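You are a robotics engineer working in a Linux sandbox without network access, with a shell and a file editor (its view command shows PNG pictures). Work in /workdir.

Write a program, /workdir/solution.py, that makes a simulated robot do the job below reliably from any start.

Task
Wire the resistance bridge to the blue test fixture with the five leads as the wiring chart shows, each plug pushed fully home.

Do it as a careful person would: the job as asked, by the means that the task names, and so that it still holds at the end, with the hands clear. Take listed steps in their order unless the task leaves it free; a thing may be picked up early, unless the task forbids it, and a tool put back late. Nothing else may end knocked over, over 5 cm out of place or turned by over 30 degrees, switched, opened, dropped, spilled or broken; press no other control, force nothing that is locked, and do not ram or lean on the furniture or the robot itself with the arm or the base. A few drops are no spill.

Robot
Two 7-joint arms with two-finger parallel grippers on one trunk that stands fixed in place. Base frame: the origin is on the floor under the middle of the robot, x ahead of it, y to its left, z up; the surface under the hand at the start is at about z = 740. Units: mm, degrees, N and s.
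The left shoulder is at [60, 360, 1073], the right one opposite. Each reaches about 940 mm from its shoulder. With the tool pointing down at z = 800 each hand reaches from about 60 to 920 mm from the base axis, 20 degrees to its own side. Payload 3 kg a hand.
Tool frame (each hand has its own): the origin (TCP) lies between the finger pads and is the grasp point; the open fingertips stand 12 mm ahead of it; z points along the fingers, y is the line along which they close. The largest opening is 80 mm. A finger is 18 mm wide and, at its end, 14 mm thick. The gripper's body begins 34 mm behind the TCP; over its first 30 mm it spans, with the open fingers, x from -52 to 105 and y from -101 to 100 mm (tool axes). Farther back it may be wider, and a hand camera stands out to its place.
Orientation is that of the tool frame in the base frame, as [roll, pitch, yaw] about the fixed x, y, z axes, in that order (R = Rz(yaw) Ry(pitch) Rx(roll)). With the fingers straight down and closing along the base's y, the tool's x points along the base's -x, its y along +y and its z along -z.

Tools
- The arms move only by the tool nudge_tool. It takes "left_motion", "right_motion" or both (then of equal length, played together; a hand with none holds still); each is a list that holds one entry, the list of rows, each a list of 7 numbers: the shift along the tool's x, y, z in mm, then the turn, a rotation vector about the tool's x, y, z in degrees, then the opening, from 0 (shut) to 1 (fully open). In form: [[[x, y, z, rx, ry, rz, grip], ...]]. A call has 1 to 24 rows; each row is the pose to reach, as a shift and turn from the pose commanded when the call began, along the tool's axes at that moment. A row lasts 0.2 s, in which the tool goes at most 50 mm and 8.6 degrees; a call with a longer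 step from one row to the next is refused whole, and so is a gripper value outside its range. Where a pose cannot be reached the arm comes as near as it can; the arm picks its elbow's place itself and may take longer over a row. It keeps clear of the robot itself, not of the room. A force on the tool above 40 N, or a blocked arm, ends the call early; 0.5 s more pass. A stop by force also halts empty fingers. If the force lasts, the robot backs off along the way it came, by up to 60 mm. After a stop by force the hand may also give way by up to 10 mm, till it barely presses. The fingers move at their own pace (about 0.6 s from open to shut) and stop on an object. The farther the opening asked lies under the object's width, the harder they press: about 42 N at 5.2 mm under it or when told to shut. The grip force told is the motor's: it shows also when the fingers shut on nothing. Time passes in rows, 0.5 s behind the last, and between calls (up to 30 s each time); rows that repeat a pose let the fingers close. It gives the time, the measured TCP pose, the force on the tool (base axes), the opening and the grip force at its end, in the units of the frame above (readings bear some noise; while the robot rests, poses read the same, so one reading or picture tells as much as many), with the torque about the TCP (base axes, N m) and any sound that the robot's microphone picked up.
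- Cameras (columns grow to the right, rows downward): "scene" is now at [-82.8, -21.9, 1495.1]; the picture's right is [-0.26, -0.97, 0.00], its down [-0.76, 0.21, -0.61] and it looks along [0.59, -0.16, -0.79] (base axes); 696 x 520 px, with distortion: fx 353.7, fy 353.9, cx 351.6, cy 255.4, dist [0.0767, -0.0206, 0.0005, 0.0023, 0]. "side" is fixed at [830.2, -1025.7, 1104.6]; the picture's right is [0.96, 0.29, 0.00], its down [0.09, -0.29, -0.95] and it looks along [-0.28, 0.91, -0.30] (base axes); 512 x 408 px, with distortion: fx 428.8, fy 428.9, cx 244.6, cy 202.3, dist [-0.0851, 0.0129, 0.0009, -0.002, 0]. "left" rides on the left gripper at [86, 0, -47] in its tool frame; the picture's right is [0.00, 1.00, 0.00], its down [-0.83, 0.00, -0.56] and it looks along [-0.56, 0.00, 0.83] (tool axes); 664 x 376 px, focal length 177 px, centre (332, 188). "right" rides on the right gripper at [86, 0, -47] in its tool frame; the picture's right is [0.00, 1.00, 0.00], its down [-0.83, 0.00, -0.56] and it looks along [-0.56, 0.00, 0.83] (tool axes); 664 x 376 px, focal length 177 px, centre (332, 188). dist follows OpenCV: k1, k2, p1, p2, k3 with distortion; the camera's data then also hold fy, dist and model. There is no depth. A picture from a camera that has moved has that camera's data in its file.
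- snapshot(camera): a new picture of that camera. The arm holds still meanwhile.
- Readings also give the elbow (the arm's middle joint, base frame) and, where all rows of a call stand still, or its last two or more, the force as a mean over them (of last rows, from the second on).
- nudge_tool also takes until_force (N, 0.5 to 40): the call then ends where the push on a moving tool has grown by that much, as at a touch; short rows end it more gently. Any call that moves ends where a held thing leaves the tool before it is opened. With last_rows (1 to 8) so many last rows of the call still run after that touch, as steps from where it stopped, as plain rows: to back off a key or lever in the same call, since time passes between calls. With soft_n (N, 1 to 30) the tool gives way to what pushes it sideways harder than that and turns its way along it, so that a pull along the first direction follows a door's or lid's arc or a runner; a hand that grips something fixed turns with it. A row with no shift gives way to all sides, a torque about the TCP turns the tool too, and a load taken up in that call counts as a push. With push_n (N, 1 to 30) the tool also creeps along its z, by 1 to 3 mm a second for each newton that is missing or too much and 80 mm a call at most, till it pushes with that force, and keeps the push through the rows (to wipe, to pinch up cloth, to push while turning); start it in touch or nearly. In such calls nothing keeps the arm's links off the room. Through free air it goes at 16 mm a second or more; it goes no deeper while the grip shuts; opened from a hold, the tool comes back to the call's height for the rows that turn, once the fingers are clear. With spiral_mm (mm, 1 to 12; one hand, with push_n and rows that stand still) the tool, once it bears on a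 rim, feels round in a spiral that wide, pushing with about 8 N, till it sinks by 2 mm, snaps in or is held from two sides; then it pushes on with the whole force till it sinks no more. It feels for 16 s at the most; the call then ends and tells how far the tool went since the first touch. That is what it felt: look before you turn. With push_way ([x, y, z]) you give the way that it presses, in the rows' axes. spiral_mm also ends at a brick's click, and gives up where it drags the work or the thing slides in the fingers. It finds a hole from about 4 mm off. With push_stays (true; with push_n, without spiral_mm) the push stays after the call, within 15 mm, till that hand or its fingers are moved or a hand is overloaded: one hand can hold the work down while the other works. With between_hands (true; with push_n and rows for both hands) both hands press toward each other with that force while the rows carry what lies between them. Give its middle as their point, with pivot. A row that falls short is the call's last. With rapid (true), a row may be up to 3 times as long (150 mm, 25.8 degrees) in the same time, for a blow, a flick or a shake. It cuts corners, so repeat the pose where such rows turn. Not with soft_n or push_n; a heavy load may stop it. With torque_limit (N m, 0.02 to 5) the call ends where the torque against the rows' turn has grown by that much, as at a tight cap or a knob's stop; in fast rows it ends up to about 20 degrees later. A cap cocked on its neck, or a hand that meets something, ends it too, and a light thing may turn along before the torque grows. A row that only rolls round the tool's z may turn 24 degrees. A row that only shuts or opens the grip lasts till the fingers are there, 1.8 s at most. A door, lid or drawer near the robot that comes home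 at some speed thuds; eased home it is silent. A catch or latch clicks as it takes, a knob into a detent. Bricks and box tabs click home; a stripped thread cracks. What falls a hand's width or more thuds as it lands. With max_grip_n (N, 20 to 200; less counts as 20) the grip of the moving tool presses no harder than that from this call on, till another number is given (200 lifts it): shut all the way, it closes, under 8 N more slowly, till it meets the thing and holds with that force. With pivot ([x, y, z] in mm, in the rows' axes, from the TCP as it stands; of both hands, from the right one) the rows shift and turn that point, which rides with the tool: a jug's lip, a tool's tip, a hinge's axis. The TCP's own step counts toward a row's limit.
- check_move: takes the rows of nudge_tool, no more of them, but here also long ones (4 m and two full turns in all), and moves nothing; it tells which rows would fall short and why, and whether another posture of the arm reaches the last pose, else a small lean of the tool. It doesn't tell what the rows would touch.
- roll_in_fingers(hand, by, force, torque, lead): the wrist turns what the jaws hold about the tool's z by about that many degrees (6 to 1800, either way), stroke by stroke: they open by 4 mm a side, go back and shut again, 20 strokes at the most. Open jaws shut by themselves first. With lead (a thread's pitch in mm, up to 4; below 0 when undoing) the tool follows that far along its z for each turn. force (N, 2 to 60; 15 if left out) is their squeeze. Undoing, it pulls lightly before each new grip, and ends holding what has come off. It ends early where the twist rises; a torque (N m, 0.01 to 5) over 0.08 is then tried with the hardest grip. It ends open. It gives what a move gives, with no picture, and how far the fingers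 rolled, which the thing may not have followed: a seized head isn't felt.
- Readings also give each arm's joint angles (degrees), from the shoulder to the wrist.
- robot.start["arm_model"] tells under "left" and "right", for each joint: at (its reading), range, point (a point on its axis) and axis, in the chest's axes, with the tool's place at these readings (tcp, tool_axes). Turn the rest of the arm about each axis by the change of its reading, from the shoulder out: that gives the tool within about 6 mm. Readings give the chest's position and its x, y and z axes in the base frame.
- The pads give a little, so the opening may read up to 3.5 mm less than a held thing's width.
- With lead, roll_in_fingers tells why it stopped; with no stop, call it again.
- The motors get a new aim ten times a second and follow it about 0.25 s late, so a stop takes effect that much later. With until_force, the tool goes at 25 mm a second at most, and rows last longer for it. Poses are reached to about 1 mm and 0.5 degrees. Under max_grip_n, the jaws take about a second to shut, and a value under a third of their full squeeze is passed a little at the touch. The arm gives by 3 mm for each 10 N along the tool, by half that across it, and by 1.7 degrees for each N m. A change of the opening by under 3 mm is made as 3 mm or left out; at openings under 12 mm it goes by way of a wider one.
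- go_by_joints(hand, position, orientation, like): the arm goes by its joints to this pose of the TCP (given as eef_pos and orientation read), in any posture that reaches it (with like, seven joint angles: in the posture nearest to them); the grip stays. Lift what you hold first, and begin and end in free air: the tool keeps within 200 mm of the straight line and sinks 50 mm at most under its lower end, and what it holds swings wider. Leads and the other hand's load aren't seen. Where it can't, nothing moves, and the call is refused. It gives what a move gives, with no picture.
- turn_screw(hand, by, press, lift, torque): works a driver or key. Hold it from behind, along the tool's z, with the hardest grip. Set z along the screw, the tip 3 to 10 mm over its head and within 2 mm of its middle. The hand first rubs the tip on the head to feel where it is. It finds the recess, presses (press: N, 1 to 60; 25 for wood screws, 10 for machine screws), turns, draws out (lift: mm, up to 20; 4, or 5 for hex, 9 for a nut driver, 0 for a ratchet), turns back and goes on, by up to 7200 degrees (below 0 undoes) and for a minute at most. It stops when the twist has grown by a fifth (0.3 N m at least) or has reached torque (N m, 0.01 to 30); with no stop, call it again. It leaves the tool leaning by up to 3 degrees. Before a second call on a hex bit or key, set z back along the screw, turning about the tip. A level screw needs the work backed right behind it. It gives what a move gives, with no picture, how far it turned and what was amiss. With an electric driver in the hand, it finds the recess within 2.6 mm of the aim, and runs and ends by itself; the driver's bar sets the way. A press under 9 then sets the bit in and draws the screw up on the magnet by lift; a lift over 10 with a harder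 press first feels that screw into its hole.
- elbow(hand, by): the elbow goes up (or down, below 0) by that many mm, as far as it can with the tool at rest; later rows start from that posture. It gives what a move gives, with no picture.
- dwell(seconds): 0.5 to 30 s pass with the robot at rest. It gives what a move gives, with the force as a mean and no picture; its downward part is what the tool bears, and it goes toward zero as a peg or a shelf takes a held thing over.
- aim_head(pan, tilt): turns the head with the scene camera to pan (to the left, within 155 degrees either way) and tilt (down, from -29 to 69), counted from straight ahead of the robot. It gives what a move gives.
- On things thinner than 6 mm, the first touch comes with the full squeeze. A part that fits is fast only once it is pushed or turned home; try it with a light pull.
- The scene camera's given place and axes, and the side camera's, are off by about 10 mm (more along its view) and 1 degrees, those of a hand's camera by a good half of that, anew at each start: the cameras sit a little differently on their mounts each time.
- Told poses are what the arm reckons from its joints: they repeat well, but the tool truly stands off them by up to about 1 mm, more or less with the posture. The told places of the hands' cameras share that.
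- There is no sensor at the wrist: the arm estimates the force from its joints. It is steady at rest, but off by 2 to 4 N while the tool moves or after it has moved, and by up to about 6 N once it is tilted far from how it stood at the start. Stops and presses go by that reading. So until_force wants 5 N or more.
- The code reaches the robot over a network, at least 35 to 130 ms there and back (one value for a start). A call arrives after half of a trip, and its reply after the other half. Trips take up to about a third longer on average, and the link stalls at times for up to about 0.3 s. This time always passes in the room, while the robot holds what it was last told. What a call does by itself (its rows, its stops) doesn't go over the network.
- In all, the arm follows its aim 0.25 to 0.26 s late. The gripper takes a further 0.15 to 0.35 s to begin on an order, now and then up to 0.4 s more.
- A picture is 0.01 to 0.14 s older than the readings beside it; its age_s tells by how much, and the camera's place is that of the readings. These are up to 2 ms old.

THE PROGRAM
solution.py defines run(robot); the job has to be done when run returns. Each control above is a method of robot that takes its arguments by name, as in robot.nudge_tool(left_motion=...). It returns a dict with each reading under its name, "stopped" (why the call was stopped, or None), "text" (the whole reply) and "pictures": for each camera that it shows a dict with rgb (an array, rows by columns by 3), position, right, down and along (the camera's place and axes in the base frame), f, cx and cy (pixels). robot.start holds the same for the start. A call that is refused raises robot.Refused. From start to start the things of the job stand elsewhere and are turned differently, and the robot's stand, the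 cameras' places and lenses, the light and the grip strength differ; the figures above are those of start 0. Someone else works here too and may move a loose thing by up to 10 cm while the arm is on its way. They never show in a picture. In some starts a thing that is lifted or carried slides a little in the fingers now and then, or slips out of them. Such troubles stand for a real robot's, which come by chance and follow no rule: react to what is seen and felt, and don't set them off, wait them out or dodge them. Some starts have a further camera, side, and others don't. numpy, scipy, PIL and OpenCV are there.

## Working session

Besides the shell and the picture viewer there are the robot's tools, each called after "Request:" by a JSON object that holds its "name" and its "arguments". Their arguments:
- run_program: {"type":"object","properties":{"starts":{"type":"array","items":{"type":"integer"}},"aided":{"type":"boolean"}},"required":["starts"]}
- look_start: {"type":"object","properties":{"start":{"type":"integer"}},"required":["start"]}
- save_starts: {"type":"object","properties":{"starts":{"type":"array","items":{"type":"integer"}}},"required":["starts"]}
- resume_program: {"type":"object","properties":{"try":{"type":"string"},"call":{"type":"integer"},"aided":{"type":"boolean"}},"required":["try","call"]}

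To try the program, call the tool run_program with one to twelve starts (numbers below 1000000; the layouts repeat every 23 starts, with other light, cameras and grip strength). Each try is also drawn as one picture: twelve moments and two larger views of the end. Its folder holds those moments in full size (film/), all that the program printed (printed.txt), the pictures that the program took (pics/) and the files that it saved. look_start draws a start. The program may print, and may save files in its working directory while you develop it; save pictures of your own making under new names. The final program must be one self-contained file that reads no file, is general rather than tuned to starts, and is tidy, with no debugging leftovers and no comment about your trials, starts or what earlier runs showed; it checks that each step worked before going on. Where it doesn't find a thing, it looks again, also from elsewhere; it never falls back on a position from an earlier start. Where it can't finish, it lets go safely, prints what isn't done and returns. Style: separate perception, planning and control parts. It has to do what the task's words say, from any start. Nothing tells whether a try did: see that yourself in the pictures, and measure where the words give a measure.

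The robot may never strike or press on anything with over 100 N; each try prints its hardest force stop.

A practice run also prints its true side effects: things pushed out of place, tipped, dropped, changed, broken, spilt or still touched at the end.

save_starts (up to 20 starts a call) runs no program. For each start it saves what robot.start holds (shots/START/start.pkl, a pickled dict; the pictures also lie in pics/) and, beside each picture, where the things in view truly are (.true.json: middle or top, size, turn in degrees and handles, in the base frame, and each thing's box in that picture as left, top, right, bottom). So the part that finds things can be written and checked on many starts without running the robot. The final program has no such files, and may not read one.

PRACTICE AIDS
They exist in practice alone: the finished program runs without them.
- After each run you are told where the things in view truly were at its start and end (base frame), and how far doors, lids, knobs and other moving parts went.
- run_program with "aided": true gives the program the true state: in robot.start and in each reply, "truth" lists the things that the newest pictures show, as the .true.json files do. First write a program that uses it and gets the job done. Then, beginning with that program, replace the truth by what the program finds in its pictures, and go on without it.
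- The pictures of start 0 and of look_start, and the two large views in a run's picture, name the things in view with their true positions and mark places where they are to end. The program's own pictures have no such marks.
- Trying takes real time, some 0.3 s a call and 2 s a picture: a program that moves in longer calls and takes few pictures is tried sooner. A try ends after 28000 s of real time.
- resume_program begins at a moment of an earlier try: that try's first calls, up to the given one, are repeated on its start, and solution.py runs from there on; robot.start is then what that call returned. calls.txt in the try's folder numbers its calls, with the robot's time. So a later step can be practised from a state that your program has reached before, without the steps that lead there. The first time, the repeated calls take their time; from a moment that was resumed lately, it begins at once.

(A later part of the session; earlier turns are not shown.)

```bash
cd /workdir; cat src/h_plan.py src/m_arm.py
```

```text
# =============================================================================
# Planning: room and reach
# =============================================================================

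SHOULDER = np.array([60.0, -360.0, 1073.0])
ARM_SPAN, WRIST_OFFSET, HAND_LENGTH = 708.0, 88.0, 210.0
UPPER_ARM, FOREARM, FOREARM_KINK = 326.6, 392.8, 12.1
ELBOW_SWING = 60.0      # inwards from straight up, which keeps the wrist from flipping over
ROLL_RANGE, LEAST_BEND = (-209.0, 119.0), 15.0
TRAVEL_HEIGHT = 122.0
RELEASE_OPENING = 24.0
FINGER_THICKNESS = 14.0
HOME_DEPTH = 16.5

# The parts of the hand, each an outline in the tool's (x, z) with a half width along y.
HAND_PARTS = (
    ([(-32, -100), (-32, -64), (-26, -34), (26, -34), (32, -64), (32, -100)], 101),
    ([(-25, -44), (-52, -44), (-52, -82)], 16),
    ([(25, -88), (69, -58), (86, -47), (106, -64), (87, -80)], 22),
    ([(-52, -190), (-52, -90), (52, -90), (52, -190)], 52),
)
HAND_POINTS = np.array([(x, y, z) for outline, half in HAND_PARTS for a, b in zip(outline, outline[1:])
                        for x, z in np.linspace(a, b, int(np.hypot(*np.subtract(a, b)) / 10) + 2)
                        for y in np.linspace(-half, half, half // 6 + 2)])


def finger_points(opening):
    return np.array([(x, side * (opening / 2 + share * (FINGER_THICKNESS + 0.45 * (12 - z))), z)
                     for x in (-9, 9) for z in (12, 0, -12, -24) for side in (-1, 1) for share in (0, 0.5, 1)])


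def touch_height(lean):
    """The TCP's height over the table when the fingertips touch it."""
    return 12.0 * np.cos(np.radians(lean)) + 9.0 * abs(np.sin(np.radians(lean)))


def spare_reach(pose):
    """How much further the arm could stretch in this pose."""
    z = pose.axes[:, 2]
    span = pose.position - HAND_LENGTH * z - SHOULDER
    return ARM_SPAN - np.hypot(np.linalg.norm(np.cross(span, z)) - WRIST_OFFSET, span @ z)


def posture(pose):
    """The elbow's place, the wrist's bend and the hand's roll in this pose, with the elbow swung inwards."""
    x, y, z = pose.axes.T
    flange, swing = pose.position - HAND_LENGTH * z, np.radians(ELBOW_SWING)
    forearm = direction(heading_of(flange - SHOULDER) - 30.0)
    for _ in range(5):
        offset = unit(forearm - (forearm @ z) * z)
        wrist = flange - WRIST_OFFSET * offset
        span, along = min(np.linalg.norm(wrist - SHOULDER), ARM_SPAN), unit(wrist - SHOULDER)
        out = np.cos(swing) * unit(UP - along[2] * along) + np.sin(swing) * direction(heading_of(along) + 90.0)
        angle = np.arccos((span ** 2 + FOREARM ** 2 - UPPER_ARM ** 2) / (2 * span * FOREARM))
        elbow = wrist - FOREARM * (np.cos(angle) * along - np.sin(angle) * out)
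        angle += np.radians(FOREARM_KINK)
        forearm = np.cos(angle) * along - np.sin(angle) * out
    level = heading_of(forearm) - pose.heading
    roll = level + wrap(np.degrees(np.arctan2(offset @ y, -offset @ x)) - level)
    return elbow, np.degrees(np.arccos(forearm @ z)), roll


def wrist_allows(pose):
    _, bend, roll = posture(pose)
    return bend > LEAST_BEND and ROLL_RANGE[0] + 12 < roll < ROLL_RANGE[1] - 12


def has_room(bench, pose, opening, margin=2.5):
    """Whether the hand can come down to this pose without meeting a box, a seated plug or the table."""
    if min(spare_reach(pose), spare_reach(pose.shifted(40 * UP)) + 5) < margin - 2.5:
        return False
    body = pose.position + HAND_POINTS @ pose.axes.T
    if body[:, 2].min() < bench.table + 7.5:
        return False
    points = np.concatenate([body, pose.position + finger_points(opening) @ pose.axes.T])
    points = points[points[:, 2] < bench.table + 110 + margin]
    return (all(box.distance(points).min() > margin for box in bench.boxes())
            and all(plug.distance(points).min() > margin - 2 for plug in bench.seated_plugs(bottom=0))
            and wrist_allows(pose))


def within_reach(pose):
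    """The pose, drawn towards the shoulder as far as the arm needs."""
    while spare_reach(pose) < 0:
        pose = pose.shifted(5.0 * unit((SHOULDER - pose.position) * [1, 1, 0]))
    return pose


# =============================================================================
# Planning: what to do with a lead
# =============================================================================

INSERT, SHIFT, RAKE = "insert", "shift", "rake"
INSERT_LEANS = {BRIDGE: (26.0,), FIXTURE: (26.0, 17.0, 9.0)}
LANDING_AREA = ((-165.0, -225.0), (440.0, -100.0))


@dataclass
class Action:
    """Fingers come down at a pose.  They then insert the plug, or shift or rake the lead to the end pose."""
    kind: str
    pose: Pose
    opening: float
    cost: float
    behind: float = 0.0
    end: Pose = None
    plug: Plug = None


class Planner:
    """Finds the best next action for one end of a lead.

    A plug that can't be taken as its socket needs is first brought into the open: the lead is
    lifted there by any part that the fingers can get at, or raked there with the fingertips.
    """

    def __init__(self, bench, top, colour, box, failures):
        self.bench, self.top, self.box, self.failures = bench, top, box, failures
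        self.clutter = lead_clutter(top, colour)

    def on_table(self, place, heading, lean):
        return Pose(np.array([*place[:2], self.bench.table + touch_height(lean)]), unwound(heading), lean)

    def crowding(self, places, headings, along, half_width):
        """The area of other leads in rectangles at these places, in units of a finger on a cable."""
        ahead, aside = (grid.ravel() for grid in np.meshgrid(np.arange(along[0], along[1] + 0.1, 2.0),
                                                             np.arange(-half_width, half_width + 0.1, 2.0)))
        angles = np.radians(np.atleast_1d(headings))[:, None]
        offsets = np.stack([ahead * np.cos(angles) - aside * np.sin(angles),
                            ahead * np.sin(angles) + aside * np.cos(angles), 0 * angles * ahead], axis=-1)
        return self.top.value(self.clutter, np.reshape(places, (-1, 1, 3)) + offsets).sum(axis=1) * 4.0 / 90.0

    def grasp(self, kind, place, heading, skew, lean, thickness, play, cost, behind):
        """A grasp whose fingers turn the lead by the skew as they shut."""
        opening = (thickness + 17 * abs(np.sin(np.radians(skew)))) / np.cos(np.radians(skew)) + 2 * play
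        pose = self.on_table(place, heading + skew, lean)
        cost += abs(skew) / 30 + (skew / 30) ** 2 + self.awkwardness(pose)
        cost += 2.0 * self.crowding(pose.position, pose.heading, (-10, 12), opening / 2 + FINGER_THICKNESS + 1)[0]
        return Action(kind, pose, max(opening, 16.0), cost, behind)

    def awkwardness(self, pose):
        """The cost of a wrist near its stop, and of trying again what has failed."""
        repeats = sum(np.linalg.norm(pose.position - old.position) < 15 and abs(pose.heading - old.heading) < 8
                      and abs(pose.lean - old.lean) < 5 for old in self.failures)
        return 1.5 * repeats + max(0.0, abs(pose.heading - WRIST_MIDDLE) - 140) / 30

    def cheapest(self, actions, limit):
        for action in sorted(actions, key=lambda action: action.cost):
            if action.cost < limit and has_room(self.bench, action.pose, action.opening):
                yield action

    def insertion(self, plug, limit):
        """The best grasp from which the plug can go straight into its socket."""
        action = next(self.cheapest([
            self.grasp(INSERT, plug.along(-behind), plug.heading, skew, lean - plug.dip, 2 * PLUG_RADIUS, play,
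                       abs(behind - 10) / 10 + (26 - lean) / 60 + (6 - play) / 8, behind)
            for behind in (10, 7, 13) for skew in range(-30, 31, 10) for lean in INSERT_LEANS[self.box]
            for play in (6, 3.5)], limit), None)
        return action and replace(action, plug=plug)

    @staticmethod
    def stations(plug, cable):
        """Places along the lead: place, heading towards its end, distance behind the plug, thickness."""
        if plug:
            yield plug.along(20), plug.heading, -20, 4.0
            for behind in (-5, 2, 10):
                yield plug.along(-behind), plug.heading, behind, 2 * PLUG_RADIUS
        for k in range(1, len(cable) - 1, 2):
            yield cable[k], heading_of(cable[k - 1] - cable[k + 1]), 10 * k - PLUG_END, 4.0

    def shift(self, plug, cable, limit):
        """The best way to lift the lead's end and lay it down in the open."""
        actions = [self.grasp(SHIFT, place, heading + flip, skew, lean, thickness, 4.5,
                              2.0 + abs(lean) / 60 + max(behind - 10, 0) / 40 + (thickness < 5), behind)
                   for place, heading, behind, thickness in self.stations(plug, cable)
                   for flip in (0, 180) for skew in range(-45, 46, 15)
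                   for lean in ((-46, -35, -24, -12, 0, 12, 26) if behind < 30 else (-25, 0, 20))]
        for action in itertools.islice(self.cheapest(actions, limit), 6):
            action.end, cost = self.landing(action, cable)
            if action.end and action.cost + cost < limit:
                action.cost += cost
                return action
        return None

    def landing(self, action, cable):
        """Where to set down a held lead so that its plug can then be taken, and at what cost."""
        grip, stub = action.pose, min(action.behind, 140.0)
        anchor = cable[min(int(action.behind / 10) + 20, len(cable) - 1)]
        flip = 180.0 * (direction(grip.heading) @ (grip.position - anchor) < 0)
        grid = np.array(list(itertools.product(*(np.arange(a, b + 1, 8.0) for a, b in zip(*LANDING_AREA)),
                                               (-20.0, 0.0, 20.0))))
        plugs = self.bench.frame.point(grid[:, :1], grid[:, 1:2], PLUG_RADIUS)
        headings = heading_of((plugs - anchor).T) + grid[:, 2]
        grips = plugs - stub * direction(headings)
        stretch = np.linalg.norm(grips - anchor, axis=1) - np.linalg.norm(grip.position - anchor)
        costs = ((stretch / 50) ** 2 + np.linalg.norm(grips - grip.position, axis=1) / 150 + abs(grid[:, 2]) / 50)
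        near = np.argsort(costs)[:700]
        costs[near] += (0.5 * self.crowding(plugs[near], headings[near], (-24, 28), 12)
                        + 0.8 * self.crowding(plugs[near], headings[near], (-24, 6), 30))
        for k in near[np.argsort(costs[near])][:250]:
            end = self.on_table(grips[k], headings[k] + flip, grip.lean)
            later = self.on_table(plugs[k] - 10 * direction(headings[k]), headings[k], INSERT_LEANS[BRIDGE][0])
            if (abs(end.heading - grip.heading) < 100 and has_room(self.bench, end, RELEASE_OPENING)
                    and has_room(self.bench, later, RELEASE_OPENING, margin=12.0)):
                return end, costs[k]
        return None, np.inf

    def rake(self, plug, cable, limit):
        """The best stroke that draws the lead away from the boxes."""
        frame, actions = self.bench.frame, []
        for place, heading, behind, thickness in self.stations(plug, cable):
            for slant, (flip, lean), goal in itertools.product(range(-30, 31, 15), ((0, 26), (180, -46)),
                                                               (-85, -110, -135)):
                way = direction(frame.heading + 180 + slant)
                across = abs(way @ direction(heading + 90))
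                length = (frame.local(place)[1] - goal) / np.cos(np.radians(slant))
                if across < 0.7 or length < 35 or behind < -10:
                    continue
                gap = 3 + thickness * (0.5 + abs(lean) / 90) + 20 * np.sqrt(1 - across ** 2) / across
                pose = self.on_table(place - gap * way, frame.heading + slant + flip, lean)
                cost = (4.0 + abs(behind - 10) / 50 + abs(slant) / 40 + (goal + 135) / 50 + self.awkwardness(pose)
                        + 2.0 * self.crowding(pose.position, heading_of(way), (-8, 4), 22)[0]
                        + 0.4 * self.crowding(pose.position, heading_of(way), (0, gap + length + 6), 30)[0])
                actions.append(Action(RAKE, pose, 14.0, cost, behind, pose.shifted((gap + length) * way)))
        return next((action for action in self.cheapest(actions, limit) if all(
            has_room(self.bench, action.pose.towards(action.end, share), action.opening)
            for share in (0.25, 0.5, 1.0))), None)

    def best(self, plug, cable, limit):
        """The cheapest action of any kind.  The plug is None if only its cable shows."""
        action = self.insertion(plug, limit) if plug else None
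        for search in (self.shift, self.rake):
            action = search(plug, cable, action.cost if action else limit) or action
        return action


def working_order(wiring):
    """(colour, box, socket) from the inner sockets outwards, so no cable hangs before a free socket."""
    ends = [(colour, box, sockets[box]) for colour, sockets in wiring.items() for box in (BRIDGE, FIXTURE)]
    return sorted(ends, key=lambda end: (end[1], -end[2] if end[1] == BRIDGE else end[2]))

# =============================================================================
# Control: one arm
# =============================================================================

class Arm:
    """Moves one arm through poses, and keeps its latest readings."""

    MAX_ROWS, MAX_TURN = 20, 8.4
    FULL_OPENING = 80.0
    POSTURE = [75.0, 35.0, -65.0, 115.0, 30.0, 70.0, -5.0]

    def __init__(self, robot, side):
        self.robot, self.side = robot, side
        self.reply = robot.start
        self.opening = self.FULL_OPENING
        self.snapped = False

    def reading(self, name):
        return np.array(self.reply[f"{self.side}_{name}"], float)

    @property
    def position(self):
        return self.reading("eef_pos")

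    @property
    def width(self):
        return float(self.reading("width"))

    @property
    def force(self):
        return self.reading("ft_force")

    @property
    def axes(self):
        return Rotation.from_euler("xyz", self.reading("orientation"), degrees=True).as_matrix()

    @property
    def pose(self):
        axes = self.axes
        heading = unwound(heading_of(axes[:, 1]) - 90.0)
        return Pose(self.position, heading, np.degrees(np.arctan2(-axes[2, 0], -axes[2, 2])))

    def rows_to(self, poses):
        """The rows that lead through these poses, with a few more in front if the hand stands askew."""
        position, axes = self.position, self.axes
        moves = [np.concatenate([(pose.position - position) @ axes,
                                 Rotation.from_matrix(axes.T @ pose.axes).as_rotvec(degrees=True)]) for pose in poses]
        count = int(np.linalg.norm(moves[0][3:]) / self.MAX_TURN) + 1
        moves = [moves[0] * k / count for k in range(1, count)] + moves
        return [[*map(float, move), self.opening / self.FULL_OPENING] for move in moves]

    def play(self, rows, **options):
        self.reply = self.robot.nudge_tool(**{f"{self.side}_motion": [rows]}, **options)
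        self.snapped |= "snap" in str(self.reply.get("heard"))
        [log('      SHORT', l[-90:], self.reading('joint angles')) for l in self.reply['text'].split('\n') if 'out of reach' in l]
        return self.reply["stopped"] is None

    def nudge(self, shift, rows=2, **options):
        """Shifts the commanded pose, which under load is not the measured one."""
        row = [*map(float, shift @ self.axes), 0.0, 0.0, 0.0, self.opening / self.FULL_OPENING]
        return self.play([row] * rows, **options)

    def tilt(self, angle, about):
        """Adds to the commanded lean, turning about a place."""
        count = int(abs(angle) / 1.2) + 1
        rows = [[0.0, 0.0, 0.0, 0.0, -angle * min((k + 1) / count, 1.0), 0.0, self.opening / self.FULL_OPENING]
                for k in range(count + 1)]
        return self.play(rows, pivot=[*map(float, (about - self.position) @ self.axes)])

    def go(self, *targets, step=35.0, turn=7.0, **options):
        """Moves through the poses, by at most step mm and turn degrees a row; False if stopped."""
        path, last = [], self.pose
        for target in targets:
            angle = np.hypot(target.heading - last.heading, target.lean - last.lean)
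            count = int(max(np.linalg.norm(target.position - last.position) / step, angle / turn)) + 1
            path += [last.towards(target, (k + 1) / count) for k in range(count)]
            last = target
        calls = -(-len(path) // self.MAX_ROWS)
        for part in np.array_split(np.arange(len(path)), calls):
            if not self.play(self.rows_to([path[k] for k in part]), **options):
                return False
        return True

    def settle(self, target, tolerance=0.6):
        """Corrects the pose until it is within the tolerance."""
        for _ in range(3):
            if np.linalg.norm(self.position - target.position) < tolerance:
                break
            self.go(target)

    def is_at(self, pose, distance=2.5, angle=2.5):
        askew = np.degrees(Rotation.from_matrix(self.axes.T @ pose.axes).magnitude())
        return np.linalg.norm(self.position - pose.position) < distance and askew < angle

    def take_posture(self):
        """Goes to a high pose by the joints, with the elbow swung inwards."""
        self.reply = self.robot.go_by_joints(hand=self.side, position=[560.0, -260.0, 1080.0],
                                             orientation=[180.0, 0.0, 180.0], like=self.POSTURE)

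    def keep_posture(self):
        """Brings the elbow back to its swing; the tool stays where it is unless the posture is lost."""
        elbow = posture(self.pose)[0]
        log('      posture', self.reading('joint angles'), self.reading('elbow') - elbow) if abs(elbow[2] - self.reading("elbow")[2]) > 20 else 0
        if abs(elbow[2] - self.reading("elbow")[2]) > 20:
            self.reply = self.robot.elbow(hand=self.side, by=float(elbow[2] - self.reading("elbow")[2]))
        if np.linalg.norm(elbow - self.reading("elbow")) > 150 or self.reading("joint angles")[5] < 0:
            log('      POSTURE LOST', self.reading('joint angles'), self.reading('elbow') - elbow)
            self.go(within_reach(self.pose.at_height(1000.0)))
            self.take_posture()

    def grip(self, opening):
        self.opening = opening
        self.nudge(np.zeros(3))

    def picture(self):
        return self.robot.snapshot(camera=self.side)["pictures"][self.side]
```

```bash
cd /workdir; cat src/n_scout.py src/p_hand.py
```

```text
# =============================================================================
# Control: looking
# =============================================================================

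CAMERA = np.array([86.0, 0.0, -47.0])
SEARCH_POSES = [Pose(np.array([x, y, NOMINAL_TABLE + 250.0]), heading, 20.0) for x, y, heading in (
    (450, -150, 20), (450, 0, 20), (400, -300, 45), (450, -150, -20), (400, 150, -10), (450, 100, 55))]
LABEL_HEIGHTS = ((49.5, 62.0), (49.0, 64.0))
PLAIN_MATCH = 0.45
PLAIN_PLUG = {colour: 0.62 if colour == "black" else 0.5 for colour in COLOURS}


class Scout:
    """Takes the hand's camera round the bench and keeps what is known of it up to date."""

    def __init__(self, arm):
        self.arm, self.mount = arm, Mount()
        self.bench, self.faces = None, []

    def view(self):
        return View(self.arm.picture(), self.mount, self.arm.opening)

    def look(self, frame, place, turn, lean):
        """A picture with the camera at a place in a panel's frame."""
        heading = unwound(frame.heading + turn)
        self.arm.keep_posture()
        self.arm.go(within_reach(Pose(frame.point(*place) - hand_axes(heading, lean) @ CAMERA, heading, lean)))
        return self.view()

    def look_down(self, right, inward):
        """A picture of the table around a place in the bench's frame."""
        return self.look(self.bench.frame, (right + 25, min(inward, -45), 185), 90, -10)

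    def search(self):
        """Looks about till one picture shows both rows of sockets; gives the bridge's first."""
        for pose in SEARCH_POSES:
            self.arm.go(pose)
            for row in find_panels(self.view(), NOMINAL_TABLE):
                for right in (0, 130, -130):
                    view = self.look(row, (right, -200, 170), 0, 15)
                    panels = find_panels(view, NOMINAL_TABLE)
                    if len(panels) == 2:
                        return view, sorted(panels, key=lambda panel: blueness(view, panel))
        raise Unfinished("the bridge and the fixture weren't found")

    def survey(self):
        """Measures the camera's mount and both panels."""
        first, panels = self.search()
        between = Panel((panels[0].middle + panels[1].middle) / 2, panels[BRIDGE].heading)
        views = [first, self.look(between, (10, -170, 150), -40, 10), self.look(between, (0, -130, 190), 0, -20),
                 self.look(between, (0, -160, 150), 45, 10)]
        fronts = [self.look(panel, (0, -140, 118), 0, 30) for panel in panels]
        for _ in range(3):
            self.mount, panels, misses = calibrate(views + fronts, panels, self.mount)
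        if len(misses) < 20 or np.median(np.abs(misses)) > 0.8:
            raise Unfinished("the sockets couldn't be measured")
        self.bench = Bench(panels[BRIDGE], panels, mat_colour(views[2], between))
        self.faces = [Face(*seen) for seen in zip(fronts, panels, LABEL_HEIGHTS)]

    def chart(self):
        """Reads the wiring chart, from further places if need be."""
        for place in ((130, -40, 380), (70, -60, 400), (190, -60, 400), (130, -120, 330)):
            wiring = read_chart(self.look(self.bench.frame, place, 0, 36), self.bench, self.faces)
            if wiring:
                return wiring
        raise Unfinished("the wiring chart couldn't be read")

    def follow(self, view, box):
        """Notes where a box now stands if a picture shows that it has moved; False if it doesn't show the box."""
        known, face = self.bench.panels[box], self.faces[box]
        score, panel = face.locate(view, known, 8)
        if score < PLAIN_MATCH:
            score, panel = face.locate(view, known, 110)
        aside, inward, _ = known.local(panel.middle)
        log('    follow', box, '%.2f' % score, known.local(panel.middle)[:2], '%.1f' % (panel.heading - known.heading))
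        if score >= PLAIN_MATCH and (abs(aside) > 1.5 or abs(inward) > 3.5 or abs(panel.heading - known.heading) > 2.5):
            self.bench.panels[box] = panel
        return score >= PLAIN_MATCH

    def overview(self):
        """The whole strip of table in front of the boxes."""
        rights = sorted((-130, 60, 250, 440), reverse=self.bench.frame.local(self.arm.position)[0] > 150)
        return TopView([self.look_down(right, -110) for right in rights], self.bench, (-230, -290), (560, 90), 1.25)

    def around(self, view, place, reach):
        right, inward, _ = self.bench.frame.local(place)
        return TopView([view], self.bench, (right - reach, max(inward - reach, -320)),
                       (right + reach, inward + reach), 1.0)

    def close_up(self, colour, place):
        """The table around a place, and the plug of this colour that lies there, if any."""
        for _ in range(2):
            top = self.around(self.look_down(*self.bench.frame.local(place)[:2]), place, 125)
            plug = next((plug for plug in find_plugs(top, colour, 1) if plug.score > PLAIN_PLUG[colour]), None)
            if plug is None or np.linalg.norm((plug.middle - place)[:2]) < 50:
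                break
            place = plug.middle
        return top, plug

    def measure(self, top, plug):
        """The plug with its height and dip, from a second picture taken from its side."""
        frame = self.bench.frame
        side = min(direction(plug.heading + 90), direction(plug.heading - 90), key=lambda way: way @ frame.inward)
        right, inward, _ = frame.local(plug.along(-25) + 130 * side)
        view = self.look(frame, (right, inward, 185), plug.heading - frame.heading, -10)
        aside = self.around(view, plug.middle, 70)
        measured = refine_plug([top, aside], plug)
        log('   measure %.2f -> %.2f dip %.1f lift %.1f' % (plug.score, measured.score, measured.dip, measured.middle[2] - plug.middle[2]), (measured.middle - plug.middle)[:2])
        return measured if measured.score > 0.8 * plug.score else plug

    def seated(self, box):
        """The colour of the plug in each socket of a box, or None."""
        view = self.look(self.bench.panels[box], (0, -165, 165), 0, 20)
        self.follow(view, box)
        return [seated_colour(view, self.bench, box, index) for index in range(5)]

# =============================================================================
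# Control: handling a lead
# =============================================================================

PLUG_WIDTHS = (9.5, 13.8)
TOUCH_FORCE, DRAG_FORCE, FIRM_PUSH, HARD_PUSH = 7.0, 14.0, 17.0, 30.0
ROCKING = (3.0, -3.0, 6.0, -5.0, 9.0, 0.0)
ENTERED = 6.0


class Mishap(Exception):
    """A step didn't work, and may be tried again."""


@dataclass
class Hold:
    """How a plug sits in the hand: its tip in the tool's axes, and the lean at which it is level."""
    tip: np.ndarray
    lean: float


class Handler:
    """Carries out the planner's actions.  Each begins and ends at the travelling height."""

    def __init__(self, arm, scout):
        self.arm, self.scout, self.bench = arm, scout, scout.bench
        self.taken = None
        self.aim = 0.0      # how far to the right of where they are seen the sockets are felt

    def raised(self, pose):
        return within_reach(pose.at_height(self.bench.table + TRAVEL_HEIGHT))

    def inland(self, pose):
        """The pose, moved in from the front edge of the table."""
        frame = self.bench.frame
        return pose.shifted(max(0.0, -185.0 - frame.local(pose.position)[1]) * frame.inward)

    def rise(self):
        pose = self.arm.pose
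        waypoints = [pose.shifted(40 * UP)] if pose.position[2] < self.bench.table + TRAVEL_HEIGHT - 50 else []
        self.arm.go(*waypoints, self.raised(pose), step=20.0)

    def come_down(self, pose, beyond=3.0):
        """Brings the fingertips down to a pose, or on to what they meet before."""
        hover = pose.shifted(16 * UP)
        if not (self.arm.go(self.raised(pose), pose.at_height(self.bench.table + 80), step=30.0)
                and self.arm.go(hover, step=5.0, until_force=DRAG_FORCE)):
            raise Mishap("the way down is blocked")
        self.arm.settle(hover)
        if not self.arm.is_at(hover):
            raise Mishap("the place is out of reach")
        self.arm.go(pose.shifted(-beyond * UP), step=2.0, until_force=TOUCH_FORCE)
        log('    down', self.arm.position - pose.position, self.arm.force, self.arm.reply['stopped'] is not None, self.arm.reading('joint angles'))

    def release(self):
        self.arm.grip(max(self.arm.opening, RELEASE_OPENING))
        self.taken = None
        self.rise()

    def take(self, action):
        """Shuts the fingers on a lead."""
        self.arm.opening = action.opening
        self.come_down(action.pose)
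        self.arm.grip(0.0)
        self.taken = self.arm.pose
        log('    took', self.arm.width, self.arm.position - action.pose.position)

    def lay(self, pose):
        """Sets down what the fingers hold."""
        if self.arm.go(self.raised(pose), pose.at_height(self.bench.table + 80), step=20.0):
            self.arm.go(pose.shifted(12 * UP), step=5.0, until_force=DRAG_FORCE)
            self.arm.go(pose, step=3.0, until_force=TOUCH_FORCE)
        self.release()

    def let_go(self):
        """Puts back whatever the fingers still hold, and rises."""
        if self.taken and self.arm.width > 0.5 and self.arm.position[2] > self.taken.position[2] + 10:
            self.rise()
            self.lay(self.inland(self.taken))
        else:
            self.release()

    def shift(self, action):
        self.take(action)
        if self.arm.width < 0.5:
            raise Mishap("the fingers shut on nothing")
        way = [self.taken.shifted(40 * UP), self.raised(self.inland(self.taken)), self.raised(action.end)]
        if not self.arm.go(*way, step=5.0, until_force=DRAG_FORCE):
            log('    shift stopped', self.arm.reply['stopped'], self.arm.force)
            raise Mishap("the lead is caught, or has slipped")
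        self.lay(action.end)

    def rake(self, action):
        self.arm.opening = action.opening
        self.come_down(action.pose)
        end = action.end.at_height(self.arm.position[2] + 0.6)
        free = self.arm.go(end, step=5.0, until_force=DRAG_FORCE)
        log('    raked', self.arm.position - end.position, self.arm.force, self.arm.reply['stopped'])
        self.arm.nudge(3 * unit(action.pose.position - action.end.position) + 3 * UP)
        self.rise()
        if not free:
            raise Mishap("the lead is caught")

    def check_hold(self):
        if not PLUG_WIDTHS[0] < self.arm.width < PLUG_WIDTHS[1]:
            log('    width', self.arm.width, self.arm.reply['stopped'], self.bench.frame.local(self.arm.position))
            raise Mishap("no single plug is between the fingers")

    def at_socket(self, end, hold, depth):
        """The pose in which the held plug's tip is this deep in the end's socket."""
        panel = self.bench.panels[end.box]
        tip = panel.socket(end.index) + depth * panel.inward + self.aim * panel.right
        return Pose(tip - hand_axes(panel.heading, hold.lean) @ hold.tip, unwound(panel.heading), hold.lean)

    def tip_place(self, end, hold):
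        """The held plug's tip against the mouth of the socket: to the right, in, and up."""
        panel = self.bench.panels[end.box]
        mouth = panel.socket(end.index) + self.aim * panel.right
        return panel.local(self.arm.position + self.arm.axes @ hold.tip) - panel.local(mouth)

    def insert(self, action, end):
        """Takes a loose plug to its socket and pushes it home."""
        arm, plug = self.arm, action.plug
        self.take(action)
        self.check_hold()
        taken, shut = self.taken, replace(plug, middle=plug.along(-action.behind), heading=self.taken.heading)
        hold = Hold((shut.along(action.behind + PIN_TIP) - taken.position) @ taken.axes * [1, 0, 1],
                    taken.lean + plug.dip)
        front, lifted = self.raised(self.at_socket(end, hold, -45)), self.raised(self.inland(taken))
        moved = arm.go(taken.shifted(40 * UP), lifted, Pose(lifted.position, front.heading, front.lean), front,
                       step=25.0)
        self.check_hold()
        if not moved:
            raise Mishap("the lead is caught")
        view = self.scout.view()
        back = arm.position + arm.axes @ hold.tip - (PIN_TIP - BODY_BACK) * direction(front.heading)
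        if held_colour(view, self.bench, arm.pose, back) != end.colour:
            raise Mishap("another plug is between the fingers")
        if not self.scout.follow(view, end.box):
            self.scout.seated(end.box)
        arm.go(self.raised(self.at_socket(end, hold, -30)), self.at_socket(end, hold, -25).shifted(20 * UP),
               self.at_socket(end, hold, -9), step=20.0)
        self.seat(end, hold)

    def reseat(self, end):
        """Takes a plug that was left in its socket, draws it out and pushes it home."""
        lean = INSERT_LEANS[BRIDGE][0]
        hold = Hold(np.array([PIN_TIP + 10.0, 0.0, PLUG_RADIUS - touch_height(lean)]) @ hand_axes(0.0, lean), lean)
        self.arm.opening = RELEASE_OPENING
        self.come_down(self.at_socket(end, hold, HOME_DEPTH - 5), beyond=0.0)
        self.arm.grip(0.0)
        self.taken = Pose(self.bench.panels[end.box].point((end.index - 2) * SOCKET_PITCH, -130, touch_height(lean)),
                          self.arm.pose.heading, lean)
        self.arm.go(self.at_socket(end, hold, -14), step=2.0)
        self.seat(end, hold)

    def seat(self, end, hold):
        """From just before the socket: pushes the held plug home, and lets go of it."""
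        self.check_hold()
        end.at_socket = True
        if not (any(self.enter(end, hold, offset) for offset in (0.0, 4.0, -4.0)) and self.push_home(end, hold)):
            self.arm.go(self.arm.pose.shifted(-35 * self.bench.panels[end.box].inward), step=4.0)
            raise Mishap("the plug didn't go home")
        self.aim += np.clip(self.tip_place(end, hold)[0], -1.5, 1.5)
        self.release()

    def enter(self, end, hold, offset):
        """Feels the pin into the socket, aiming this much above it; whether it went in."""
        arm, inward = self.arm, self.bench.panels[end.box].inward
        before = self.at_socket(end, hold, -9).shifted(offset * UP)
        arm.settle(before, tolerance=0.4)
        if not arm.is_at(before):
            raise Mishap("the socket is out of reach")
        self.rest_force, arm.snapped = arm.force, False
        arm.go(before.shifted(23 * inward), step=1.5, until_force=TOUCH_FORCE)
        log('    enter', offset, self.tip_place(end, hold), 'aim %.1f' % self.aim, arm.snapped)
        if self.tip_place(end, hold)[1] < ENTERED and arm.width > PLUG_WIDTHS[0]:
            arm.nudge(np.zeros(3), rows=4, push_n=11.0, spiral_mm=5.0, push_way=[*map(float, inward @ arm.axes)])
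            log('    spiral', self.tip_place(end, hold), str(arm.reply['stopped'])[31:50], arm.snapped)
        self.check_hold()
        if self.tip_place(end, hold)[1] < ENTERED and not arm.snapped:
            arm.nudge(-10 * inward)
            return False
        return True

    def push_home(self, end, hold):
        """Pushes till the plug snaps in, rocking it where it wedges; whether it snapped."""
        arm, panel, tilt = self.arm, self.bench.panels[end.box], 0.0
        self.press(end, hold, FIRM_PUSH, HOME_DEPTH + 9)
        for angle in ROCKING:
            if not arm.snapped:
                arm.tilt(angle - tilt, panel.socket(end.index) + 4 * panel.inward)
                log('      rock', angle, self.tip_place(end, hold), '%.1f' % arm.pose.lean, 'SNAP' * arm.snapped)
                tilt = angle
                self.press(end, hold, FIRM_PUSH, HOME_DEPTH + 9)
        self.press(end, hold, HARD_PUSH, self.tip_place(end, hold)[1] + 5)
        arm.nudge(-0.2 * max((self.rest_force - arm.force) @ panel.inward - 4, 0) * panel.inward)
        return arm.snapped

    def press(self, end, hold, force, depth):
        """Pushes in short steps till the plug snaps in, or this force or depth is reached."""
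        arm, inward = self.arm, self.bench.panels[end.box].inward
        while (not arm.snapped and (self.rest_force - arm.force) @ inward < force - 2
               and self.tip_place(end, hold)[1] < depth and arm.nudge(1.3 * inward)):
            log('      push', self.tip_place(end, hold)[[1, 0, 2]], (arm.force - self.rest_force) @ hand_axes(heading_of(inward), 0) * [1, 1, -1], '%.1f' % arm.width, '%.1f %.1f' % (arm.pose.heading - heading_of(inward), arm.pose.lean - hold.lean), 'SNAP' * arm.snapped)
```

```bash
cd /workdir; cat src/q_job.py; cat dbg.py dbg2.py; cat sl.sh pushes.py t22.py ed.py tl.py e9.py
```

```text
# =============================================================================
# Control: the job
# =============================================================================

PARKED = Pose(np.array([180.0, 650.0, 1100.0]), 0.0, 0.0)
MAX_ROUNDS, MAX_SETBACKS = 60, 10
EASY = 2.0


@dataclass
class End:
    """One end of a lead, the socket that it is for, and how it has gone so far."""
    colour: str
    box: int
    index: int
    place: np.ndarray = None
    setbacks: int = 0
    failures: list = field(default_factory=list)
    at_socket: bool = False

    def __str__(self):
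        return f"the {self.colour} lead to socket {self.index + 1} of the {('bridge', 'fixture')[self.box]}"


class Job:
    """Works through the ends of the leads, looking again before each action."""

    def __init__(self, robot):
        self.robot, self.arm = robot, Arm(robot, "right")
        self.scout = Scout(self.arm)
        self.bench = self.handler = None
        self.ends = []

    def prepare(self):
        Arm(self.robot, "left").go(PARKED)
        self.arm.take_posture()
        self.arm.opening = RELEASE_OPENING
        self.scout.survey()
        self.bench, self.handler = self.scout.bench, Handler(self.arm, self.scout)
        self.ends = [End(*end) for end in working_order(self.scout.chart())]
        self.find_ends(self.scout.overview())

    def is_done(self, end):
        return (end.box, end.index) in self.bench.plugged

    def partner(self, end):
        return next(other for other in self.ends if other.colour == end.colour and other is not end)

    def find_ends(self, top):
        """Gives each open end its loose plug, the left one to the bridge; returns these by (colour, box)."""
        found, frame = {}, self.bench.frame
        for colour in COLOURS:
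            boxes = sorted(end.box for end in self.ends if end.colour == colour and not self.is_done(end))
            plugs = find_plugs(top, colour, 5) if boxes else []
            plugs = likeliest_ends(top, [plug for plug in plugs if plug.score > PLAIN_PLUG[colour] - 0.1], len(boxes))
            plugs.sort(key=lambda plug: frame.local(plug.middle)[0])
            if len(plugs) == 1 and len(boxes) == 2 and frame.local(plugs[0].middle)[0] > 130:
                boxes = [FIXTURE]
            found.update({(colour, box): plug for box, plug in zip(boxes, plugs)})
        for end in self.ends:
            plug = found.get((end.colour, end.box))
            end.place = plug.middle if plug else None
        return found

    def plan(self, end):
        """Looks at the end's plug, and at the whole table if it can't simply be taken."""
        near = None
        if end.place is not None:
            near_top, near = self.scout.close_up(end.colour, end.place)
            planner = Planner(self.bench, near_top, end.colour, end.box, end.failures)
            if near and planner.insertion(near, EASY):
                action = planner.insertion(self.scout.measure(near_top, near), EASY + 1)
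                if action:
                    return action
        top = self.scout.overview()
        found = self.find_ends(top)
        plug = found.get((end.colour, end.box))
        if plug and not (near and np.linalg.norm(plug.middle - near.middle) < 8):
            near_top, near = self.scout.close_up(end.colour, plug.middle)
        plug = plug and near
        other = self.partner(end)
        if self.is_done(other):
            panel = self.bench.panels[other.box]
            start = Plug(end.colour, panel.point((other.index - 2) * SOCKET_PITCH, -25, PLUG_RADIUS), panel.heading)
        else:
            start = found.get((other.colour, other.box))
        cable = trace_cable(top, plug) if plug else start and cable_end(top, start)
        if cable is None:
            return None
        log('   plug', plug and (self.bench.frame.local(plug.middle)[:2], int(plug.heading), '%.2f' % plug.score))
        planner, limit = Planner(self.bench, top, end.colour, end.box, end.failures), 9.0 + 2 * end.setbacks
        action = planner.best(plug, cable, limit)
        if action and action.kind == INSERT:
            action = planner.best(self.scout.measure(near_top, plug), cable, limit)
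        return action

    def act(self, end, action):
        if action.kind == INSERT:
            self.handler.insert(action, end)
            self.bench.plugged[end.box, end.index] = end.colour
            return
        (self.handler.shift if action.kind == SHIFT else self.handler.rake)(action)
        if end.place is not None:
            end.place = end.place + action.end.position - action.pose.position
        end.setbacks += 0.5

    def work_on(self, end):
        """One action for this end; False if nothing can be done for it just now."""
        log(end, 't=%.0f' % self.arm.reply['time_s'])
        action = None
        try:
            if end.at_socket and self.scout.seated(end.box)[end.index] == end.colour:
                log('   reseat')
                self.handler.reseat(end)
                self.bench.plugged[end.box, end.index] = end.colour
                return True
            end.at_socket = False
            action = self.plan(end)
            if action is None:
                end.setbacks += 1
                return False
            log('  ', action.kind, '%.1f beh %d hd %d lean %d op %d' % (action.cost, action.behind, action.pose.heading, action.pose.lean, action.opening), self.bench.frame.local(action.pose.position)[:2], action.end and (self.bench.frame.local(action.end.position)[:2], int(action.end.heading)))
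            self.act(end, action)
        except (Mishap, self.robot.Refused) as mishap:
            print(f"{end}: {mishap}")
            log('   MISHAP', mishap)
            self.handler.let_go()
            end.failures += [action.pose] if action else []
            end.setbacks += 1
        return True

    def inspect(self):
        """Looks at both panels, and forgets the plugs that are no longer in their sockets."""
        for box in (FIXTURE, BRIDGE):
            colours = self.scout.seated(box)
            log('inspect', box, colours)
            for index, colour in enumerate(colours):
                if colour is None:
                    self.bench.plugged.pop((box, index), None)

    def open_ends(self):
        return [end for end in self.ends if not self.is_done(end)]

    def work(self):
        self.prepare()
        for _ in range(MAX_ROUNDS):
            if not self.open_ends():
                self.inspect()
            hopeful = [end for end in self.open_ends() if end.setbacks < MAX_SETBACKS]
            if not hopeful:
                break
            any(self.work_on(end) for end in hopeful)

    def leave(self):
        """Lets go, and takes the hand up out of the way."""
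        if self.handler:
            self.handler.let_go()
            self.arm.go(Pose(self.bench.frame.point(130, -220, 300), unwound(self.bench.frame.heading), 0.0))


def run(robot):
    job = Job(robot)
    try:
        job.work()
    except (Unfinished, robot.Refused) as reason:
        print(f"Not done: {reason}")
    job.leave()
    for end in job.open_ends():
        print(f"Not done: {end}")

# ---- development helpers ----
import pickle,time,sys
LOG=open('log.txt','w')
def log(*a):
    with np.printoptions(precision=1,suppress=True,linewidth=200): print(*a,file=LOG,flush=True)
def truth(r):
    T=r.get('truth',[]); return T['things'] if isinstance(T,dict) else T
def true_plugs(robot,col,cams=('scene',)):
    T=[]
    for c in cams:
        try: T+=[t for t in truth(robot.snapshot(camera=c)) if t not in T]
        except Exception as e: pass
    P=[t for t in T if t['name']==col+' banana plug']; L=[t for t in T if t['name']==col+' test lead']
    out=[]
    for t in P:
        c=np.array(t['centre']); hd=t.get('yaw',0)+90
        if L:
            e=min(np.array(L[0]['corners']),key=lambda e:np.linalg.norm(e-c))
            if direction(hd)@(c-e)<0: hd+=180
        out.append((c,wrap(hd),t.get('tilt')))
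    out.sort(key=lambda a:a[0]@direction(-45))
    return out
PICS=[]
def _picture(self):
    r=self.robot.snapshot(camera=self.side); p=r['pictures'][self.side]
    PICS.append(dict(truth=truth(r),opening=self.opening,t=self.reply['time_s'],by=[sys._getframe(k).f_code.co_name for k in (2,3)],pic={k:(cv2.imencode('.png',v)[1] if k=='rgb' else v) for k,v in p.items()}))
    with open('pics.pkl','ab') as f: pickle.dump(PICS[-1],f)
    return p
Arm.picture=_picture
# ---- development wrappers ----
_survey=Scout.survey
def survey(self):
    _survey(self); pickle.dump((self.mount.turn,self.mount.shift,[(p.middle,p.heading) for p in self.bench.panels],self.bench.white,len(PICS)),open('cal.pkl','wb'))
    log('mount',self.mount.turn,self.mount.shift,[(p.middle,round(float(p.heading),1)) for p in self.bench.panels])
Scout.survey=survey
_work_on=Job.work_on
def work_on(self,end):
    log('#',len(PICS),'call',CALLS[0],end=None) if 0 else LOG.write('#p%d c%d '%(len(PICS),CALLS[0])); return _work_on(self,end)
Job.work_on=work_on
CALLS=[0]
_run=run
class Counted:
    def __init__(s,r): s.r=r
    def __getattr__(s,k):
        v=getattr(s.r,k)
        if k in('start','Refused'): return v
        def f(**kw): CALLS[0]+=1; return v(**kw)
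        return f
def run(robot):
    t=time.time(); _run(Counted(robot)); log('END wall %.0f'%(time.time()-t))
#!/bin/bash
# short log
grep -vE '^      (push|posture)|^    down' runs/$1/log.txt | cut -c1-110 | sed -E 's/the (.*) lead to socket (.) of the (.).* t=/\1 \3\2 t=/; s/array//g; s/ False//; s/ None//; s/  +/ /g; s/\[ /[/g; s/(took [0-9.]+) \[.* (.*)\]/\1 z\2/; s/it sank and bears a/sank/; s/(rock \S+) \[\S+ (\S+) \S+\] \S+/\1:\2/; s/(measure .*) \[.*/\1/; s/s far as the arm can: //; s/beh 10 //; s/ op [0-9]+//; s/ aim .*//; s/[()]//g' | tr '\n' '|' | sed 's/|#/\n#/g; s/| /|/g; s/ |/|/g'; echo
import sys,re,numpy as np
np.set_printoptions(precision=1,suppress=True,linewidth=200)
for r in sys.argv[1:]:
    cur=[];name=''
    def flush():
        if cur:
            A=np.array(cur); k=np.argmax(A[:,3])
            print(name,'n',len(A),'first',A[0,:3],'peak at %.1f F'%A[k,0],A[k,3:6],'last',A[-1,:3],A[-1,3:6],A[-1,6:9],'snap' if A[-1,-1] else 'NO'); cur.clear()
    for l in open(f'runs/{r}/log.txt'):
        if l.startswith('      push'): cur.append([float(x) for x in re.findall(r'-?\d+\.\d*',l)]+['SNAP' in l])
        else:
            flush()
            m=re.search(r'the (\w+) lead to socket (\d) of the (.)',l)
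            if m: name='%-6s %s%s'%(m[1],m[3],m[2])
    flush(); print()
from tl import *
def hand_of(p):
    pic=p['pic']; r,d,a=[np.array(pic[k]) for k in('right','down','along')]
    y=r; x=-0.83*d-0.56*a; z=-0.56*d+0.83*a; x=unit(x); z=unit(z); R=np.column_stack([x,y,z])
    return np.array(pic['position'])-R@CAMERA,R
if __name__=='__main__':
  for run in sys.argv[1:]:
    R=pics('runs/'+run); shown=0
    for i,p in enumerate(R):
        if p['by'][0]!='insert': continue
        tcp,A=hand_of(p); hd=heading_of(A[:,1])-90; lean=np.degrees(np.arctan2(-A[2,0],-A[2,2]))
        P=[t for t in p['truth'] if 'banana' in t['name']]
        if not P: print(i,'none'); continue
        t=min(P,key=lambda t:np.linalg.norm(t['centre']-tcp)); c=t['centre']-tcp
        if not shown: print(t); shown=1
        print(i,t['name'][:6],'lean %.0f'%lean,np.array([c@direction(hd),c@direction(hd+90),c[2]]),'yaw %.0f'%wrap(2*(t.get('yaw',0)+90-hd)/1)  ,'tilt',t.get('tilt'),end=' | ' if i%2 else '\n')
    print()
def sub(f,a,b,n=1):
    f='src/'+f; s=open(f).read(); assert a in s,(f,a); open(f,'w').write(s.replace(a,b,n))
def between(f,a,b,new):
    f='src/'+f; s=open(f).read(); i=s.index(a); j=s.index(b,i) if b else len(s); open(f,'w').write(s[:i]+new+s[j:])
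from lib import *
from views import *
from mont import mont
import pickle,sys,time
np.set_printoptions(precision=1,suppress=True,linewidth=200)
cal=pickle.load(open('cal.pkl','rb'))
def setup(n):
    S=views(n); m=Mount(*cal[n][:2]); P=[Panel(*p) for p in cal[n][2]]; b=Bench(P[0],P)
    v=View(S['over']['pic'],m)
    G=P[0].point(np.arange(-150,400,5.)[None,:,None],np.arange(-250,-60,5.)[:,None,None],0)
    mat=np.nanmedian(v.sample(v.rgb,G).reshape(-1,3),axis=0); b.white=mat/mat.mean()
    return S,m,b
BGR=dict(red=(0,0,255),yellow=(0,220,255),green=(0,200,0),blue=(255,80,0),black=(160,160,160),pin=(255,255,255))
def draw(top,plugs=(),paths=()):
    im=sum(top.lead_mask(c)[...,None]*np.array(BGR[c])*.8 for c in COLOURS)+(~top.seen)[...,None]*np.array([50,0,50])
    im=np.clip(im,0,255).astype(np.uint8)
    for p in plugs:
        a,b=top.pixels(p.along(-17.5)),top.pixels(p.along(28.5)); cv2.line(im,tuple(np.round(a).astype(int)),tuple(np.round(b).astype(int)),(255,0,255),1)
    for p in paths:
        for q in top.pixels(p): cv2.circle(im,tuple(np.round(q).astype(int)),1,(255,255,255),-1)
    return im[::-1].copy()
import glob
def pics(run):
    out=[]
    with open(run+'/pics.pkl','rb') as f:
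        while True:
            try: p=pickle.load(f)
            except EOFError: return out
            p['pic']['rgb']=cv2.imdecode(p['pic']['rgb'],cv2.IMREAD_UNCHANGED); out.append(p)
def setup2(run):
    t,s,P,w,k=pickle.load(open(run+'/cal.pkl','rb'))[:5]; m=Mount(t,s); P=[Panel(*p) for p in P]; b=Bench(P[0],P,w)
    R=pics(run); V=[View(p['pic'],m,p['opening']) for p in R]
    return R,V,b,k
def upright(v): return cv2.cvtColor(v.rgb[::-1,::-1].astype(np.uint8),cv2.COLOR_RGB2BGR)
def run(robot):
    log(robot.start['text'][:2500])
    for c in ('scene','right','side'):
        try: cv2.imwrite(c+'.png',robot.snapshot(camera=c)['pictures'][c]['rgb'][...,::-1])
        except Exception as e: log(e)
```

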